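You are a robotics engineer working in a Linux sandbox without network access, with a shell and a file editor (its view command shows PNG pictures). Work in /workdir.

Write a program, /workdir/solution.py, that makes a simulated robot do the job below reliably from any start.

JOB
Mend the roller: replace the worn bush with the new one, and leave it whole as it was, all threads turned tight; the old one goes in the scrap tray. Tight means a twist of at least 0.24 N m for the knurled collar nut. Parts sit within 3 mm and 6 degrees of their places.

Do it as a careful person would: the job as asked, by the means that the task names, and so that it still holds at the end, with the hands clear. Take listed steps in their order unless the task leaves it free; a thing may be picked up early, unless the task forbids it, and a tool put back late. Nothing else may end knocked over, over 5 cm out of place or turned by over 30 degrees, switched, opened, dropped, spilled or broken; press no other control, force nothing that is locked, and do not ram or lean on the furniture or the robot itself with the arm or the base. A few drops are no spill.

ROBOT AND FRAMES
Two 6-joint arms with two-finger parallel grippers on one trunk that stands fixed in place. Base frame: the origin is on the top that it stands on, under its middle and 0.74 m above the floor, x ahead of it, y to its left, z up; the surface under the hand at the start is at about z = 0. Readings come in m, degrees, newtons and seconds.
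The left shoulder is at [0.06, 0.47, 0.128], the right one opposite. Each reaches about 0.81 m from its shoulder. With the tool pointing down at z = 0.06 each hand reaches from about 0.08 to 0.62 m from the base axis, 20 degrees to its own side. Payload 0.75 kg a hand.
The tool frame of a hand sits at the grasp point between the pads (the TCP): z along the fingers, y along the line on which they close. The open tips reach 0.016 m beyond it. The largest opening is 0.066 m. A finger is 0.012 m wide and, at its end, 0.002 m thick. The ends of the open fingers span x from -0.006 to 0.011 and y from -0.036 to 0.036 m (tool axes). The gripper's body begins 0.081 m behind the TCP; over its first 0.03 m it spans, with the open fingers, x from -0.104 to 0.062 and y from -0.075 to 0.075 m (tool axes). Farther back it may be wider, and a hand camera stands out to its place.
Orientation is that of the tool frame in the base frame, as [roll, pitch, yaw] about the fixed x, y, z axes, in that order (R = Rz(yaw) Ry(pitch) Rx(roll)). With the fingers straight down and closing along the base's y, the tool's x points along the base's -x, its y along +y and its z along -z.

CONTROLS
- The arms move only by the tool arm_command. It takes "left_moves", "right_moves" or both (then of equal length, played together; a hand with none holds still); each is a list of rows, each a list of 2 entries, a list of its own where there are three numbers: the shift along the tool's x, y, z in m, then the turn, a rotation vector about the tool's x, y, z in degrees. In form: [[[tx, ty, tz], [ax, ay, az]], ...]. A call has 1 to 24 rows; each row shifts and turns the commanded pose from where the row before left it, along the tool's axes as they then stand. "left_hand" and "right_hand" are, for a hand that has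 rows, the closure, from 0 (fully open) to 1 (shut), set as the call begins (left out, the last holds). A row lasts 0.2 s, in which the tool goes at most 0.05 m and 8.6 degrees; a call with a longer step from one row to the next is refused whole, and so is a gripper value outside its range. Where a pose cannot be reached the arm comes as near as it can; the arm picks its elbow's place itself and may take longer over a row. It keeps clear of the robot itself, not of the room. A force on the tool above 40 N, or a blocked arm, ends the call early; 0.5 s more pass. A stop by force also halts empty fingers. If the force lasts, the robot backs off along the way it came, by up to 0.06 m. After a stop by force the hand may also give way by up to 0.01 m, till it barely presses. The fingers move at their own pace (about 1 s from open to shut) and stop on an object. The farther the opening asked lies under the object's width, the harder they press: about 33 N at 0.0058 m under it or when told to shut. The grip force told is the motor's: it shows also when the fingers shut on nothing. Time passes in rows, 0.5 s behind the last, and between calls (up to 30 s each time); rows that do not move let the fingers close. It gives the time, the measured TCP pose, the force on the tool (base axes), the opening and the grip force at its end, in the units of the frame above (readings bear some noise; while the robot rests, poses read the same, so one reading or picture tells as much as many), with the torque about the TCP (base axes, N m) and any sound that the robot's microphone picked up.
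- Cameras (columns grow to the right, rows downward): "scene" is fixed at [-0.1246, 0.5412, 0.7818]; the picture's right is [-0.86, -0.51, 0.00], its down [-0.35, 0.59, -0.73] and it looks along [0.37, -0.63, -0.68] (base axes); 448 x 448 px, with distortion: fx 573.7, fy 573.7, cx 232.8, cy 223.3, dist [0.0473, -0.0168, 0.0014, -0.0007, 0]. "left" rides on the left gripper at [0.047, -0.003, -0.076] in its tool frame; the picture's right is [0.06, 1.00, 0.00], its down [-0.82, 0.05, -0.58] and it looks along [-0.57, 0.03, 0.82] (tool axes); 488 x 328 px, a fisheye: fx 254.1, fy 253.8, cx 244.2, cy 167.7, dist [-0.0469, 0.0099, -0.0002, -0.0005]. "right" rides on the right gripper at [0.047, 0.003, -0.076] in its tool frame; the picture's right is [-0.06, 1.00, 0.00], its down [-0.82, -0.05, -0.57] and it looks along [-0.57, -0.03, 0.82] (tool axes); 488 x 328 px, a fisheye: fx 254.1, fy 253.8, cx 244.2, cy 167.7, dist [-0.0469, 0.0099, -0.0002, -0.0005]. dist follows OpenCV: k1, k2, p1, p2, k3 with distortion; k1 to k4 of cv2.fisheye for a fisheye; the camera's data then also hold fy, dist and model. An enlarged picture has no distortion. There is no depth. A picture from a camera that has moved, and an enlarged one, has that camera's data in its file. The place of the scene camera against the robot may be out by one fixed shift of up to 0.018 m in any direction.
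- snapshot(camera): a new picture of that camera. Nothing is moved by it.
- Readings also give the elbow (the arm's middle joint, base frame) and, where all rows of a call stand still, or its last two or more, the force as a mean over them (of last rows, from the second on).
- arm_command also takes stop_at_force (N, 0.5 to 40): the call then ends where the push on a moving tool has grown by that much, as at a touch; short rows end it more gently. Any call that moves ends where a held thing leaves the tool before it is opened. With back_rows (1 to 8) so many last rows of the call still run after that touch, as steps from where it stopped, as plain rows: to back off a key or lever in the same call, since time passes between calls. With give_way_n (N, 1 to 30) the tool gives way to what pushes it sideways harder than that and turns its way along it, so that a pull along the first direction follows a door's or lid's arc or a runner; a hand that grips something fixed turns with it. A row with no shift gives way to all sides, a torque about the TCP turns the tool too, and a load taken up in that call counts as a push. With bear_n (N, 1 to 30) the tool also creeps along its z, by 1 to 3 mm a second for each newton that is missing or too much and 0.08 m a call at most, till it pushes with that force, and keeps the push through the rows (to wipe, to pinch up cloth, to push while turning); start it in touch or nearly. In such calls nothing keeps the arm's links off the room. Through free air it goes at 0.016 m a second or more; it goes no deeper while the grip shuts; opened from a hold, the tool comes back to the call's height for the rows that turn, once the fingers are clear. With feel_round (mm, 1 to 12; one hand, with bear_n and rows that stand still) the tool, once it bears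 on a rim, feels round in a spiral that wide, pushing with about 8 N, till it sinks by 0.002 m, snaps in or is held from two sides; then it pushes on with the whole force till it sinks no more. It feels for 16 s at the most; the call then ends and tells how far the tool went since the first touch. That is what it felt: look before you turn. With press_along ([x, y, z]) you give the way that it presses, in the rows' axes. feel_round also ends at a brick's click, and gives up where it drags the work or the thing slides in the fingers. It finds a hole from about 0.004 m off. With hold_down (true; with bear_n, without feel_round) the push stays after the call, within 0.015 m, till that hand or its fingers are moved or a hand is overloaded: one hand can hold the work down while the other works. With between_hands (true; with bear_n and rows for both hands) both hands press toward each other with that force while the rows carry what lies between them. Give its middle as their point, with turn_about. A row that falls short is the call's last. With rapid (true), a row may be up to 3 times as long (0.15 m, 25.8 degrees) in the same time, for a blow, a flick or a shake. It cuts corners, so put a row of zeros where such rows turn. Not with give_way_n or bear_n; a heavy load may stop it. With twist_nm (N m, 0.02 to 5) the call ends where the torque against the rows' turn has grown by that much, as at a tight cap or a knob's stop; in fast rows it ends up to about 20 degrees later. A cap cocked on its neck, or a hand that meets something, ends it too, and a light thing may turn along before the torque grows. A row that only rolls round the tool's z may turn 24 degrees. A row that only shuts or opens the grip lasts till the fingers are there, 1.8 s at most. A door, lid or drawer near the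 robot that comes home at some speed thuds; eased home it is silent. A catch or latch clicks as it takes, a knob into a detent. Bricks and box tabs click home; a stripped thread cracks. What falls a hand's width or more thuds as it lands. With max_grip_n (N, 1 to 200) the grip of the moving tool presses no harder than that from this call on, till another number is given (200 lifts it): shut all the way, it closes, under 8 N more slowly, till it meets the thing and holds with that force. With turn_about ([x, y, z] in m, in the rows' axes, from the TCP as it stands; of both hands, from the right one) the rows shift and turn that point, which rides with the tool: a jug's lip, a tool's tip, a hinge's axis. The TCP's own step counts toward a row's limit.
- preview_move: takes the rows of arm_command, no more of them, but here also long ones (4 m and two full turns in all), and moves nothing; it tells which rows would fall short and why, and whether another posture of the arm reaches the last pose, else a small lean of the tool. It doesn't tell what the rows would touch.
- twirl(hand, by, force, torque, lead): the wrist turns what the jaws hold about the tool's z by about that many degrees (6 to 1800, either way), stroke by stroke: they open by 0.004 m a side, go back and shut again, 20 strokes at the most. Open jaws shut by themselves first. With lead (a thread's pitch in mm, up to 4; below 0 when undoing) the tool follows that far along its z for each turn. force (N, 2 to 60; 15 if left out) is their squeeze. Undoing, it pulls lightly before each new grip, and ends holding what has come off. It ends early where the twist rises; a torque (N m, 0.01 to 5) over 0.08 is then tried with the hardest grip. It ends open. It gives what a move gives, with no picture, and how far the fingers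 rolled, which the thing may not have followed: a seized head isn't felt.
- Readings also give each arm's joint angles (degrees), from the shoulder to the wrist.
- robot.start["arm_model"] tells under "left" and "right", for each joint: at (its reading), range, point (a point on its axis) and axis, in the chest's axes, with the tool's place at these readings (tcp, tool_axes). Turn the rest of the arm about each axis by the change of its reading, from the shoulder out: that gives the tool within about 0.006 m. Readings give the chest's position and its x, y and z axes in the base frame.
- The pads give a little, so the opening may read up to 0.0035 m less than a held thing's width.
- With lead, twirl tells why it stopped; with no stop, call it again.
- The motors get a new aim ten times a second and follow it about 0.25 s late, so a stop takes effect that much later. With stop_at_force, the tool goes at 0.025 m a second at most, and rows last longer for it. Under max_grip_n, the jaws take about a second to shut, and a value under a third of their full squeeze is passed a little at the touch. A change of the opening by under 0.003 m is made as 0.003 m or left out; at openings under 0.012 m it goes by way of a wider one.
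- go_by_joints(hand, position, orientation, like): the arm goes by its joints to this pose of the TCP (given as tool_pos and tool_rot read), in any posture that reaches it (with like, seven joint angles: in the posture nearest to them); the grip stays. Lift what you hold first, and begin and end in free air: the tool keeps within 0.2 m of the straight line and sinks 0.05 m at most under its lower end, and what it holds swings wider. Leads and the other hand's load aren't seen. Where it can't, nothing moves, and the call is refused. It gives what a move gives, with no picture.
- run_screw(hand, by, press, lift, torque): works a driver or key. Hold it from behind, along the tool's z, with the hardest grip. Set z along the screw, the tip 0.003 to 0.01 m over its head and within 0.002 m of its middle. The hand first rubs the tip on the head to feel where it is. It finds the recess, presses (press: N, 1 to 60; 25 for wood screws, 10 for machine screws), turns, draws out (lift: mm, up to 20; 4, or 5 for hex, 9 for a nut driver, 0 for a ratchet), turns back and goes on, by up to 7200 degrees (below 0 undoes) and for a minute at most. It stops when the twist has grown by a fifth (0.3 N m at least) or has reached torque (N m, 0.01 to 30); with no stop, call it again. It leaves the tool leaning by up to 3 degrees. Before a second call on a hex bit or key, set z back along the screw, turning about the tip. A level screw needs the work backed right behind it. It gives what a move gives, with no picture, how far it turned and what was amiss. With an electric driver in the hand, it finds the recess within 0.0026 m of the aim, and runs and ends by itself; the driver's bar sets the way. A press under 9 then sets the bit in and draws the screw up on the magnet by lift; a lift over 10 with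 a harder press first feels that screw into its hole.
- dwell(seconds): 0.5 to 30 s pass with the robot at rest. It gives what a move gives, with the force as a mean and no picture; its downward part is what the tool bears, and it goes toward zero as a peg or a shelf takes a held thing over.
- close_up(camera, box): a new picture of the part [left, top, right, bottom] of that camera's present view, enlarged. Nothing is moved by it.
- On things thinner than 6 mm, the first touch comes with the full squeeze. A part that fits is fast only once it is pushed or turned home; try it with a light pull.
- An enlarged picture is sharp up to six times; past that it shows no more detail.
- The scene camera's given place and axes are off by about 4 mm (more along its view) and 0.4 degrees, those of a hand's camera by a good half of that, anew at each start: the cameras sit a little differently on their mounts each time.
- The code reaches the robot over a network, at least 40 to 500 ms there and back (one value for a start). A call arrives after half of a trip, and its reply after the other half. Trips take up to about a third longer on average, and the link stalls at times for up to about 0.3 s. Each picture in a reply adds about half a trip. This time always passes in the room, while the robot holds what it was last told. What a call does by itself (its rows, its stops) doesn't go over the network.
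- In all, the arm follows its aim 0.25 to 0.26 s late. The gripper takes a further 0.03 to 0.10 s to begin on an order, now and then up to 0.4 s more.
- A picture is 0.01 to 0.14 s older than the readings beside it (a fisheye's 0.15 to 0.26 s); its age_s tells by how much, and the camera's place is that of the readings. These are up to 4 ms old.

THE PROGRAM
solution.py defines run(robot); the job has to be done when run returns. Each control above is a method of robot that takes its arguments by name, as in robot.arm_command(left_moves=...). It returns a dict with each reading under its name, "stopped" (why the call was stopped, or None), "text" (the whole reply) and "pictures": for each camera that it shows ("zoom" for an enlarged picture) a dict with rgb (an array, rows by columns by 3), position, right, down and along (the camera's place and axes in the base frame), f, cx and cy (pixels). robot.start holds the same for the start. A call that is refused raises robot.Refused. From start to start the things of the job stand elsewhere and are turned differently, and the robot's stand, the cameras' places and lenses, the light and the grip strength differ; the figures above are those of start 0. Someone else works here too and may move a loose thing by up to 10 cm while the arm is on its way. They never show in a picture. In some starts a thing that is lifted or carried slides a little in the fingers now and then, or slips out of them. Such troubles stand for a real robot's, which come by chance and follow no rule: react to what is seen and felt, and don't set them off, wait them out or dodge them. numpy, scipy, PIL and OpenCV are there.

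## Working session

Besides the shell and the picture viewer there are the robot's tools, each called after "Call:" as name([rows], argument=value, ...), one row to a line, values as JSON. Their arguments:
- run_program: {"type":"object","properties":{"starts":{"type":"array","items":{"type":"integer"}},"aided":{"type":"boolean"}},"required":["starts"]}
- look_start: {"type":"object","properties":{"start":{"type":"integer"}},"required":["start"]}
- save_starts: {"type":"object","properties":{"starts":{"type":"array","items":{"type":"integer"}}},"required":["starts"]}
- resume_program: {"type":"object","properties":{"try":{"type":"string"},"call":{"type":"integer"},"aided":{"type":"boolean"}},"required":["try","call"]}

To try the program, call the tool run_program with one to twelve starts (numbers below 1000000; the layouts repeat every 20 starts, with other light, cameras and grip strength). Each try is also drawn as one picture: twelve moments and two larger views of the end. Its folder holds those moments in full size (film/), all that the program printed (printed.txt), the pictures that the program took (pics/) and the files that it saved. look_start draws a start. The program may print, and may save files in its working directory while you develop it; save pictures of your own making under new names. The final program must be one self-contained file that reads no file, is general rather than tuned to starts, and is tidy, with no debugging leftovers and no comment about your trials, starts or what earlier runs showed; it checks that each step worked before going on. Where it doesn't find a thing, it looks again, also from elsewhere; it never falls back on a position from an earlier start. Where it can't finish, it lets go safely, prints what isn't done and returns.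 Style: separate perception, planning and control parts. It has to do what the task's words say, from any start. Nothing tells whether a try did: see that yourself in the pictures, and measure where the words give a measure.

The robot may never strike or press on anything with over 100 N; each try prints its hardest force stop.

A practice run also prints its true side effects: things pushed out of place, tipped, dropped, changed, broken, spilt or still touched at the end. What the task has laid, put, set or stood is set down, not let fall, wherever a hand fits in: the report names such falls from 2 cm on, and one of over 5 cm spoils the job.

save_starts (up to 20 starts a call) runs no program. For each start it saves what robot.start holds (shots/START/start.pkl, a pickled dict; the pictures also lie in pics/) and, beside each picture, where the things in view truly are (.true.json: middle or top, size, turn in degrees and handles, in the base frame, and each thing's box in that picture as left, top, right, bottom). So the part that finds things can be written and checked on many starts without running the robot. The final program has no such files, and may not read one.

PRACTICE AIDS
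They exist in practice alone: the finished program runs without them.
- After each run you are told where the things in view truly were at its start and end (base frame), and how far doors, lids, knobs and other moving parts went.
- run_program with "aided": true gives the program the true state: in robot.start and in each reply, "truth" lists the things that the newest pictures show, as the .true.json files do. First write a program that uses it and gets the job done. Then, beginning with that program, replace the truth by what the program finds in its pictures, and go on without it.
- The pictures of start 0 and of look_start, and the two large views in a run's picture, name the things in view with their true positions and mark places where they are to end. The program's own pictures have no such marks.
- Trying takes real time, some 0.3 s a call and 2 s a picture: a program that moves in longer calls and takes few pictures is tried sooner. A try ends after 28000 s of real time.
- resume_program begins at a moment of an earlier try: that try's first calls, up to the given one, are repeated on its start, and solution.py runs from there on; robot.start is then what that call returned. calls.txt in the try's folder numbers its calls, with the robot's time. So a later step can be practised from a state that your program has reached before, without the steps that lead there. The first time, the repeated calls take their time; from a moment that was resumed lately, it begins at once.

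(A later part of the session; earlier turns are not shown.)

Call:
run_program(starts=[1024,1025,1026,1027,1028,1029,1030,1031,1032,1033,1034,1043])

```text
start 1024: the program ran to its end; ended at 1156 s after 499 calls; force stops 0; side effects: none; picture: runs/051_start1024/film.png
truly, at the start (base frame, m): new bush middle [0.207, 0.016, 0.022], turned -170.0 degrees; steel sleeve middle [0.19, 0.15, 0.058], turned -90.0 degrees; thrust collar middle [0.19, 0.15, 0.084], turned -90.0 degrees; knurled collar nut middle [0.19, 0.15, 0.097], turned -90.0 degrees; grease nipple cap middle [0.19, 0.15, 0.113], turned -90.0 degrees; scrap tray top [0.21, -0.2, 0.004], turned -93.0 degrees; roller leaflet middle [0.423, 0.083, 0.133], turned -100.0 degrees; scrap tray middle [0.21, -0.2, 0.018], turned -93.0 degrees
truly, at the end (base frame, m): steel sleeve middle [0.191, 0.15, 0.058], turned -88.0 degrees; thrust collar middle [0.19, 0.15, 0.084], turned -91.0 degrees; knurled collar nut middle [0.19, 0.15, 0.097], turned -105.0 degrees; grease nipple cap middle [0.19, 0.15, 0.113], turned -90.0 degrees; worn bush middle [0.212, -0.2, 0.026], turned -90.0 degrees; scrap tray top [0.21, -0.2, 0.004], turned -93.0 degrees; scrap tray middle [0.21, -0.2, 0.018], turned -93.0 degrees
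The roller is mended and the worn bush is in the scrap tray.

start 1025: the program ran to its end; ended at 1215 s after 560 calls; force stops 0; side effects: none; picture: runs/051_start1025/film.png
truly, at the start (base frame, m): new bush middle [0.141, 0.07, 0.022], turned 142.0 degrees; steel sleeve middle [0.29, 0.15, 0.058], turned -90.0 degrees; thrust collar middle [0.29, 0.15, 0.084], turned -90.0 degrees; knurled collar nut middle [0.29, 0.15, 0.097], turned -90.0 degrees; grease nipple cap middle [0.29, 0.15, 0.113], turned -90.0 degrees; worn bush middle [0.29, 0.15, 0.056], turned -90.0 degrees; scrap tray top [0.31, -0.2, 0.004], turned -93.0 degrees; roller leaflet middle [0.526, 0.053, 0.133], turned -90.0 degrees; scrap tray middle [0.31, -0.2, 0.018], turned -93.0 degrees
truly, at the end (base frame, m): steel sleeve middle [0.29, 0.15, 0.058], turned -86.0 degrees; thrust collar middle [0.29, 0.149, 0.084], turned -90.0 degrees; knurled collar nut middle [0.29, 0.15, 0.097], turned 118.0 degrees; grease nipple cap middle [0.29, 0.15, 0.113], turned -89.0 degrees; worn bush middle [0.311, -0.198, 0.026], turned -104.0 degrees; scrap tray top [0.31, -0.2, 0.004], turned -93.0 degrees; scrap tray middle [0.31, -0.2, 0.018], turned -93.0 degrees
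Trouble: the worn bush slipped from the left hand.
Trouble: the worn bush slipped from the left hand.
Trouble: the worn bush slipped from the right hand.
The roller is mended and the worn bush is in the scrap tray.

start 1026: the program ran to its end; ended at 1136 s after 609 calls; force stops 0; side effects: none; picture: runs/051_start1026/film.png
truly, at the start (base frame, m): new bush middle [0.253, -0.179, 0.022], turned -76.0 degrees; steel sleeve middle [0.29, 0.05, 0.058], turned -90.0 degrees; thrust collar middle [0.29, 0.05, 0.084], turned -90.0 degrees; knurled collar nut middle [0.29, 0.05, 0.097], turned -90.0 degrees; grease nipple cap middle [0.29, 0.05, 0.113], turned -90.0 degrees; scrap tray top [0.31, -0.3, 0.004], turned -93.0 degrees; scrap tray middle [0.31, -0.3, 0.018], turned -93.0 degrees; roller leaflet middle [0.513, 0.032, 0.133], turned -101.0 degrees
truly, at the end (base frame, m): steel sleeve middle [0.291, 0.05, 0.058], turned -83.0 degrees; thrust collar middle [0.29, 0.049, 0.084], turned -90.0 degrees; knurled collar nut middle [0.29, 0.05, 0.097], turned 112.0 degrees; grease nipple cap middle [0.29, 0.05, 0.113], turned -90.0 degrees; worn bush middle [0.312, -0.3, 0.026], turned -94.0 degrees; scrap tray top [0.31, -0.3, 0.004], turned -93.0 degrees; scrap tray middle [0.31, -0.3, 0.018], turned -93.0 degrees
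Trouble: the new bush slipped from the left hand.
Trouble: the steel sleeve slipped from the left hand.
The roller is mended and the worn bush is in the scrap tray.

start 1027: the program ran to its end; ended at 1117 s after 562 calls; force stops 0; side effects: none; picture: runs/051_start1027/film.png
truly, at the start (base frame, m): new bush middle [0.073, -0.077, 0.022], turned -123.0 degrees; steel sleeve middle [0.24, 0.05, 0.058], turned -90.0 degrees; thrust collar middle [0.24, 0.05, 0.084], turned -90.0 degrees; knurled collar nut middle [0.24, 0.05, 0.097], turned -90.0 degrees; grease nipple cap middle [0.24, 0.05, 0.113], turned -90.0 degrees; scrap tray top [0.303, -0.175, 0.004], turned -71.0 degrees; roller leaflet middle [0.47, 0.176, 0.133], turned -94.0 degrees; scrap tray middle [0.303, -0.175, 0.018], turned -71.0 degrees
truly, at the end (base frame, m): steel sleeve middle [0.24, 0.049, 0.058], turned -89.0 degrees; thrust collar middle [0.241, 0.049, 0.084], turned -96.0 degrees; knurled collar nut middle [0.24, 0.05, 0.097], turned -120.0 degrees; grease nipple cap middle [0.24, 0.05, 0.113], turned -90.0 degrees; worn bush middle [0.303, -0.176, 0.026], turned -93.0 degrees; scrap tray top [0.303, -0.175, 0.004], turned -71.0 degrees; roller leaflet middle [0.47, 0.176, 0.133], turned -94.0 degrees; scrap tray middle [0.303, -0.175, 0.018], turned -71.0 degrees
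Trouble: the thrust collar slipped from the left hand.
The roller is mended and the worn bush is in the scrap tray.

start 1028: the program ran to its end; ended at 948 s after 532 calls; force stops 0; side effects: none; picture: runs/051_start1028/film.png
truly, at the start (base frame, m): new bush middle [0.285, 0.043, 0.022], turned -103.0 degrees; steel sleeve middle [0.29, 0.15, 0.058], turned -90.0 degrees; thrust collar middle [0.29, 0.15, 0.084], turned -90.0 degrees; knurled collar nut middle [0.29, 0.15, 0.097], turned -90.0 degrees; grease nipple cap middle [0.29, 0.15, 0.113], turned -90.0 degrees; scrap tray top [0.31, -0.2, 0.004], turned -93.0 degrees; roller leaflet middle [0.525, 0.242, 0.133], turned -92.0 degrees; scrap tray middle [0.31, -0.2, 0.018], turned -93.0 degrees
truly, at the end (base frame, m): steel sleeve middle [0.291, 0.149, 0.058], turned -90.0 degrees; thrust collar middle [0.29, 0.149, 0.084], turned -90.0 degrees; knurled collar nut middle [0.29, 0.15, 0.097], turned 104.0 degrees; grease nipple cap middle [0.29, 0.15, 0.113], turned -90.0 degrees; worn bush middle [0.31, -0.199, 0.026], turned -89.0 degrees; scrap tray top [0.31, -0.2, 0.004], turned -93.0 degrees; scrap tray middle [0.31, -0.2, 0.018], turned -93.0 degrees; roller leaflet middle [0.525, 0.242, 0.133], turned -92.0 degrees
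Trouble: the collar nut slipped from the left hand.
The roller is mended and the worn bush is in the scrap tray.

start 1029: the program ran to its end; ended at 970 s after 513 calls; force stops 0; side effects: none; picture: runs/051_start1029/film.png
truly, at the start (base frame, m): new bush middle [0.22, 0.006, 0.022], turned 33.0 degrees; steel sleeve middle [0.19, 0.15, 0.058], turned -90.0 degrees; thrust collar middle [0.19, 0.15, 0.084], turned -90.0 degrees; knurled collar nut middle [0.19, 0.15, 0.097], turned -90.0 degrees; grease nipple cap middle [0.19, 0.15, 0.113], turned -90.0 degrees; scrap tray top [0.21, -0.2, 0.004], turned -93.0 degrees; roller leaflet middle [0.421, 0.244, 0.133], turned -86.0 degrees; scrap tray middle [0.21, -0.2, 0.018], turned -93.0 degrees
truly, at the end (base frame, m): new bush middle [0.19, 0.15, 0.056], turned 35.0 degrees; steel sleeve middle [0.189, 0.15, 0.058], turned -87.0 degrees; thrust collar middle [0.19, 0.15, 0.084], turned -15.0 degrees; knurled collar nut middle [0.19, 0.15, 0.097], turned 118.0 degrees; grease nipple cap middle [0.19, 0.15, 0.113], turned -90.0 degrees; worn bush middle [0.211, -0.2, 0.026], turned -91.0 degrees; scrap tray top [0.21, -0.2, 0.004], turned -93.0 degrees; roller leaflet middle [0.421, 0.244, 0.133], turned -86.0 degrees; scrap tray middle [0.21, -0.2, 0.018], turned -93.0 degrees
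Trouble: the fingers missed the thrust collar.
The roller is mended and the worn bush is in the scrap tray.

start 1030: the program ran to its end; ended at 948 s after 517 calls; force stops 0; side effects: none; picture: runs/051_start1030/film.png
truly, at the start (base frame, m): new bush middle [0.278, -0.052, 0.022], turned -94.0 degrees; steel sleeve middle [0.24, 0.1, 0.058], turned -90.0 degrees; thrust collar middle [0.24, 0.1, 0.084], turned -90.0 degrees; knurled collar nut middle [0.24, 0.1, 0.097], turned -90.0 degrees; grease nipple cap middle [0.24, 0.1, 0.113], turned -90.0 degrees; scrap tray top [0.26, -0.25, 0.004], turned -93.0 degrees; roller leaflet middle [0.478, 0.095, 0.133], turned -90.0 degrees; scrap tray middle [0.26, -0.25, 0.018], turned -93.0 degrees
truly, at the end (base frame, m): steel sleeve middle [0.239, 0.1, 0.058], turned -83.0 degrees; thrust collar middle [0.24, 0.099, 0.084], turned -87.0 degrees; knurled collar nut middle [0.24, 0.1, 0.097], turned -104.0 degrees; grease nipple cap middle [0.24, 0.1, 0.113], turned -113.0 degrees; worn bush middle [0.26, -0.251, 0.026], turned -90.0 degrees; scrap tray top [0.26, -0.25, 0.004], turned -93.0 degrees; scrap tray middle [0.26, -0.25, 0.018], turned -93.0 degrees
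Trouble: the steel sleeve slipped from the left hand.
The roller is mended and the worn bush is in the scrap tray.

start 1031: the program ran to its end; ended at 1022 s after 479 calls; force stops 0; side effects: none; picture: runs/051_start1031/film.png
truly, at the start (base frame, m): new bush middle [0.194, -0.011, 0.022], turned -125.0 degrees; steel sleeve middle [0.29, 0.15, 0.058], turned -90.0 degrees; thrust collar middle [0.29, 0.15, 0.084], turned -90.0 degrees; knurled collar nut middle [0.29, 0.15, 0.097], turned -90.0 degrees; grease nipple cap middle [0.29, 0.15, 0.113], turned -90.0 degrees; scrap tray top [0.31, -0.2, 0.004], turned -93.0 degrees; scrap tray middle [0.31, -0.2, 0.018], turned -93.0 degrees; roller leaflet middle [0.56, 0.204, 0.133], turned -90.0 degrees
truly, at the end (base frame, m): steel sleeve middle [0.291, 0.15, 0.058], turned -90.0 degrees; thrust collar middle [0.29, 0.149, 0.084], turned -90.0 degrees; knurled collar nut middle [0.29, 0.15, 0.097], turned 103.0 degrees; grease nipple cap middle [0.29, 0.15, 0.113], turned -90.0 degrees; worn bush middle [0.31, -0.202, 0.026], turned -97.0 degrees; scrap tray top [0.31, -0.2, 0.004], turned -93.0 degrees; scrap tray middle [0.31, -0.2, 0.018], turned -93.0 degrees; roller leaflet middle [0.56, 0.204, 0.133], turned -90.0 degrees
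The roller is mended and the worn bush is in the scrap tray.

start 1032: the program ran to its end; ended at 959 s after 502 calls; force stops 0; side effects: none; picture: runs/051_start1032/film.png
truly, at the start (base frame, m): new bush middle [0.337, 0.008, 0.022], turned -159.0 degrees; steel sleeve middle [0.24, 0.1, 0.058], turned -90.0 degrees; thrust collar middle [0.24, 0.1, 0.084], turned -90.0 degrees; knurled collar nut middle [0.24, 0.1, 0.097], turned -90.0 degrees; grease nipple cap middle [0.24, 0.1, 0.113], turned -90.0 degrees; scrap tray top [0.286, -0.137, 0.004], turned 15.0 degrees; roller leaflet middle [0.522, 0.224, 0.133], turned -90.0 degrees; scrap tray middle [0.286, -0.137, 0.018], turned 15.0 degrees
truly, at the end (base frame, m): steel sleeve middle [0.241, 0.1, 0.058], turned -90.0 degrees; thrust collar middle [0.24, 0.099, 0.084], turned -91.0 degrees; knurled collar nut middle [0.24, 0.1, 0.097], turned -103.0 degrees; grease nipple cap middle [0.24, 0.1, 0.113], turned -90.0 degrees; worn bush middle [0.288, -0.137, 0.026], turned -105.0 degrees; scrap tray top [0.286, -0.137, 0.004], turned 15.0 degrees; roller leaflet middle [0.522, 0.224, 0.133], turned -90.0 degrees; scrap tray middle [0.286, -0.137, 0.018], turned 15.0 degrees
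The roller is mended and the worn bush is in the scrap tray.

start 1033: the program ran to its end; ended at 1057 s after 505 calls; force stops 0; side effects: none; picture: runs/051_start1033/film.png
truly, at the start (base frame, m): new bush middle [0.315, -0.039, 0.022], turned -32.0 degrees; steel sleeve middle [0.24, 0.1, 0.058], turned -90.0 degrees; thrust collar middle [0.24, 0.1, 0.084], turned -90.0 degrees; knurled collar nut middle [0.24, 0.1, 0.097], turned -90.0 degrees; grease nipple cap middle [0.24, 0.1, 0.113], turned -90.0 degrees; scrap tray top [0.258, -0.17, 0.004], turned 120.0 degrees; roller leaflet middle [0.498, 0.017, 0.133], turned -90.0 degrees; scrap tray middle [0.258, -0.17, 0.018], turned 120.0 degrees
truly, at the end (base frame, m): steel sleeve middle [0.24, 0.099, 0.058], turned -90.0 degrees; thrust collar middle [0.24, 0.1, 0.084], turned -90.0 degrees; knurled collar nut middle [0.24, 0.1, 0.097], turned -101.0 degrees; grease nipple cap middle [0.24, 0.1, 0.113], turned -90.0 degrees; worn bush middle [0.258, -0.17, 0.026], turned -91.0 degrees; scrap tray top [0.258, -0.17, 0.004], turned 120.0 degrees; scrap tray middle [0.258, -0.17, 0.018], turned 120.0 degrees
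The roller is mended and the worn bush is in the scrap tray.

start 1034: the program ran to its end; ended at 1167 s after 518 calls; force stops 0; side effects: none; picture: runs/051_start1034/film.png
truly, at the start (base frame, m): new bush middle [0.195, -0.072, 0.022], turned -51.0 degrees; steel sleeve middle [0.14, 0.1, 0.058], turned -90.0 degrees; thrust collar middle [0.14, 0.1, 0.084], turned -90.0 degrees; knurled collar nut middle [0.14, 0.1, 0.097], turned -90.0 degrees; grease nipple cap middle [0.14, 0.1, 0.113], turned -90.0 degrees; scrap tray top [0.16, -0.25, 0.004], turned -93.0 degrees; roller leaflet middle [0.366, 0.005, 0.133], turned -94.0 degrees; scrap tray middle [0.16, -0.25, 0.018], turned -93.0 degrees
truly, at the end (base frame, m): steel sleeve middle [0.14, 0.1, 0.058], turned -90.0 degrees; thrust collar middle [0.14, 0.099, 0.084], turned -90.0 degrees; knurled collar nut middle [0.14, 0.1, 0.097], turned 123.0 degrees; grease nipple cap middle [0.14, 0.1, 0.113], turned -90.0 degrees; worn bush middle [0.16, -0.246, 0.026], turned -88.0 degrees; scrap tray top [0.16, -0.25, 0.004], turned -93.0 degrees; scrap tray middle [0.16, -0.25, 0.018], turned -93.0 degrees
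The roller is mended and the worn bush is in the scrap tray.

start 1043: the program ran to its end; ended at 1189 s after 587 calls; force stops 0; side effects: none; picture: runs/051_start1043/film.png
truly, at the start (base frame, m): new bush middle [0.321, -0.043, 0.022], turned 41.0 degrees; steel sleeve middle [0.24, 0.1, 0.058], turned -90.0 degrees; thrust collar middle [0.24, 0.1, 0.084], turned -90.0 degrees; knurled collar nut middle [0.24, 0.1, 0.097], turned -90.0 degrees; grease nipple cap middle [0.24, 0.1, 0.113], turned -90.0 degrees; scrap tray top [0.222, -0.172, 0.004], turned 178.0 degrees; roller leaflet middle [0.508, 0.067, 0.133], turned -91.0 degrees; scrap tray middle [0.222, -0.172, 0.018], turned 178.0 degrees
truly, at the end (base frame, m): steel sleeve middle [0.239, 0.1, 0.058], turned -86.0 degrees; thrust collar middle [0.24, 0.1, 0.084], turned -87.0 degrees; knurled collar nut middle [0.24, 0.1, 0.097], turned -117.0 degrees; grease nipple cap middle [0.24, 0.1, 0.113], turned -89.0 degrees; worn bush middle [0.209, -0.171, 0.026], turned -90.0 degrees; scrap tray top [0.222, -0.172, 0.004], turned 178.0 degrees; scrap tray middle [0.222, -0.172, 0.018], turned 178.0 degrees
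Trouble: the thrust collar slipped from the left hand.
Trouble: the collar nut slipped from the left hand.
The roller is mended and the worn bush is in the scrap tray.
```

View /workdir/runs/051_start1025/film.png

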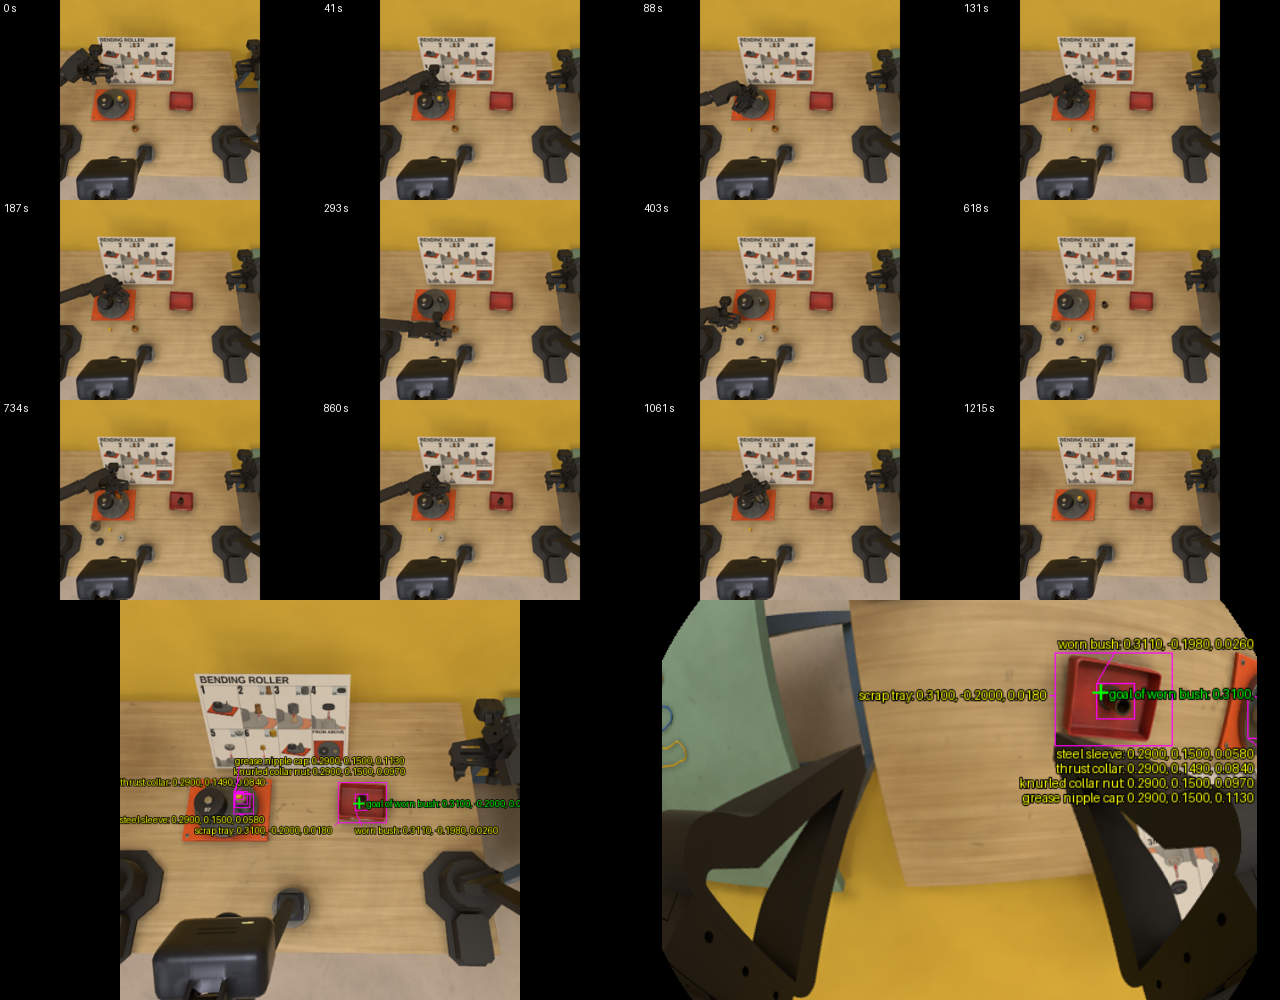

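```bash
cd /workdir && ls runs/051_start1025 runs/051_start1025/film && for s in 1024 1025 1026 1027 1028 1029 1030 1031 1032 1033 1034 1043; do echo "== $s"; cat runs/051_start$s/printed.txt; done; cp solution.py dev/final_v3.py; python3 -c "
from PIL import Image
print(Image.open('runs/051_start1025/film.png').size)"
```

```text
runs/051_start1025:
calls.txt
film
film.png
pics
printed.txt
solution.py

runs/051_start1025/film:
00_0s.png
01_41s.png
02_88s.png
03_131s.png
04_187s.png
05_293s.png
06_403s.png
07_618s.png
08_734s.png
09_860s.png
10_1061s.png
11_1215s.png
== 1024
The roller is mended and the worn bush is in the scrap tray.
== 1025
Trouble: the worn bush slipped from the left hand.
Trouble: the worn bush slipped from the left hand.
Trouble: the worn bush slipped from the right hand.
The roller is mended and the worn bush is in the scrap tray.
== 1026
Trouble: the new bush slipped from the left hand.
Trouble: the steel sleeve slipped from the left hand.
The roller is mended and the worn bush is in the scrap tray.
== 1027
Trouble: the thrust collar slipped from the left hand.
The roller is mended and the worn bush is in the scrap tray.
== 1028
Trouble: the collar nut slipped from the left hand.
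The roller is mended and the worn bush is in the scrap tray.
== 1029
Trouble: the fingers missed the thrust collar.
The roller is mended and the worn bush is in the scrap tray.
== 1030
Trouble: the steel sleeve slipped from the left hand.
The roller is mended and the worn bush is in the scrap tray.
== 1031
The roller is mended and the worn bush is in the scrap tray.
== 1032
The roller is mended and the worn bush is in the scrap tray.
== 1033
The roller is mended and the worn bush is in the scrap tray.
== 1034
The roller is mended and the worn bush is in the scrap tray.
== 1043
Trouble: the thrust collar slipped from the left hand.
Trouble: the collar nut slipped from the left hand.
The roller is mended and the worn bush is in the scrap tray.
(1280, 1000)
```

```bash
cd /workdir && python3 -c "
from PIL import Image, ImageDraw
import glob
S=[1024,1025,1026,1027,1028,1029,1030,1031,1032,1033,1034,1043]
W=400
sheet=Image.new('RGB',(4*W,3*W))
for i,s in enumerate(S):
    f=sorted(glob.glob(f'runs/051_start{s}/film/11_*'))[0]
    im=Image.open(f).convert('RGB'); w,h=im.size
    im=im.crop((int(.1*w),int(.12*h),int(.85*w),int(.87*h))).resize((W,W),Image.LANCZOS)
    ImageDraw.Draw(im).text((5,5),str(s),fill=(255,255,255))
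    sheet.paste(im,((i%4)*W,(i//4)*W))
sheet.save('dev/ends_051.png')
"; grep -n "open(\|np.load\|pickle\|truth\|\.save(" solution.py | head; tail -60 solution.py
```

```text
            bench.stack.pop(trouble.part, None)
            self.lost[trouble.part] = trouble.near
        elif bench is not None and self.sought in bench.places:
            self.lost[self.sought] = self.sought.middle(bench.places.pop(self.sought))
            self.laid_in_tray |= self.sought is WORN_BUSH and bool(bench.in_tray(self.lost[WORN_BUSH]))
        for arm in self.arms:
            if arm.part is None or arm.part in bench.stack:
                self.let_go(arm)
            self.withdraw(arm, max(0.16 - arm.pose[2, 3], 0))
            if arm.part is None and not isinstance(trouble, Slip):
                self.rest(arm)
        self.needs_new_grip = self.left.part is not None

    def undone(self):
        """What is left of the job."""
        if self.bench is None:
            return ["everything"]
        worn = self.bench.places.get(WORN_BUSH)
        scrapped = worn is not None and self.bench.in_tray(WORN_BUSH.middle(worn))
        unfitted = [f"fitting the {part.name}" for part in MENDED if part not in self.home]
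        return unfitted if scrapped else ["scrapping the worn bush"] + unfitted

    def mend(self):
        trouble, troubles = None, Counter()
        for _ in range(MOST_STEPS):
            try:
                if trouble is not None:
                    self.recover(trouble)
                    trouble = None
                if not self.advance():
                    return
            except Trouble as error:
                print(f"Trouble: {error}.")
                trouble = error
                troubles[str(error)] += 1
                if troubles[str(error)] >= MOST_REPEATS:
                    raise

    def finish(self):
        """Leave the hands empty and clear of everything."""
        for arm in self.arms:
            for _ in range(5):
                if arm.part is not None and arm.part not in self.bench.stack:
                    self.set_down(arm, arm, arm.pose[:3, 3])
            if arm.part is None or arm.part in self.bench.stack:
                self.let_go(arm)
            if arm.pose[2, 3] < 0.15:
                self.withdraw(arm, 0.16 - arm.pose[2, 3])
            self.rest(arm)


def run(robot):
    job = Job(robot)
    for step in (job.mend, job.finish):
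        try:
            step()
        except Exception as error:  # whatever ends the work, the hands are still brought clear
            print(f"Stopped: {error}.")
    left = job.undone()
    print("Not done: " + ", ".join(left) + "." if left else "The roller is mended and the worn bush is in the scrap tray.")
```

View /workdir/dev/ends_051.png

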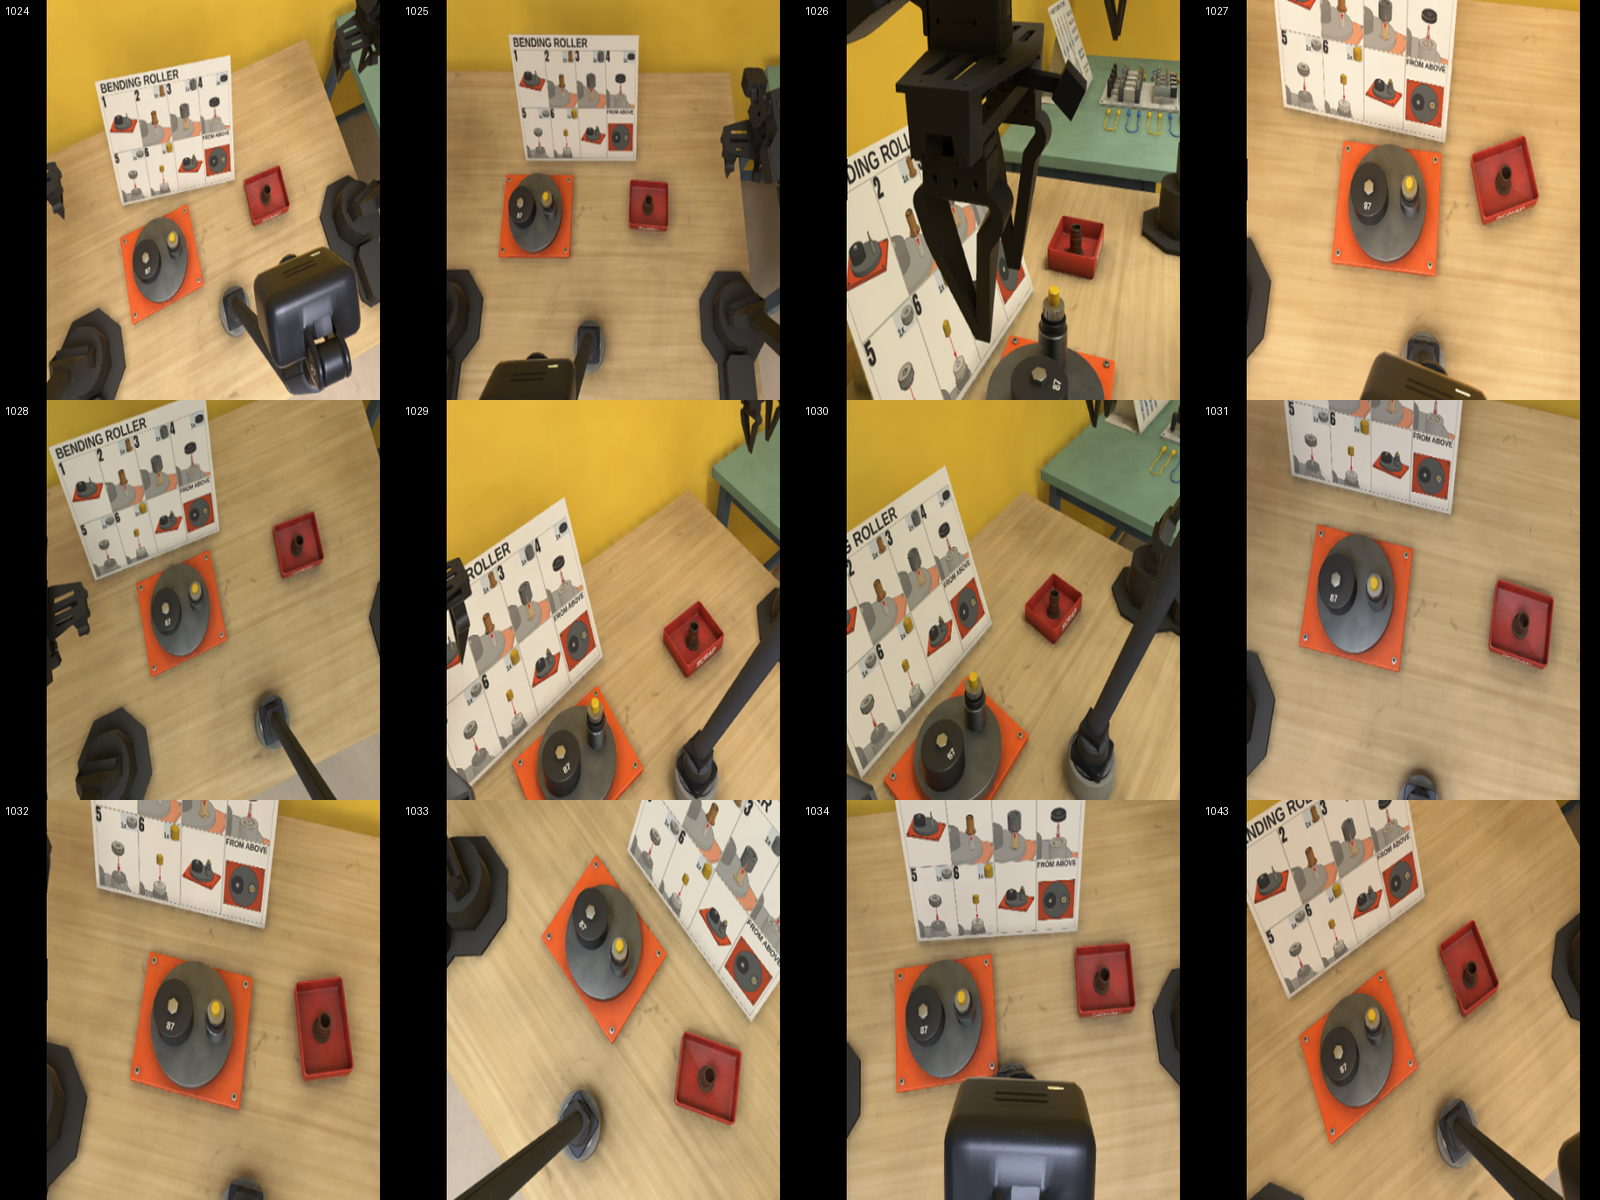

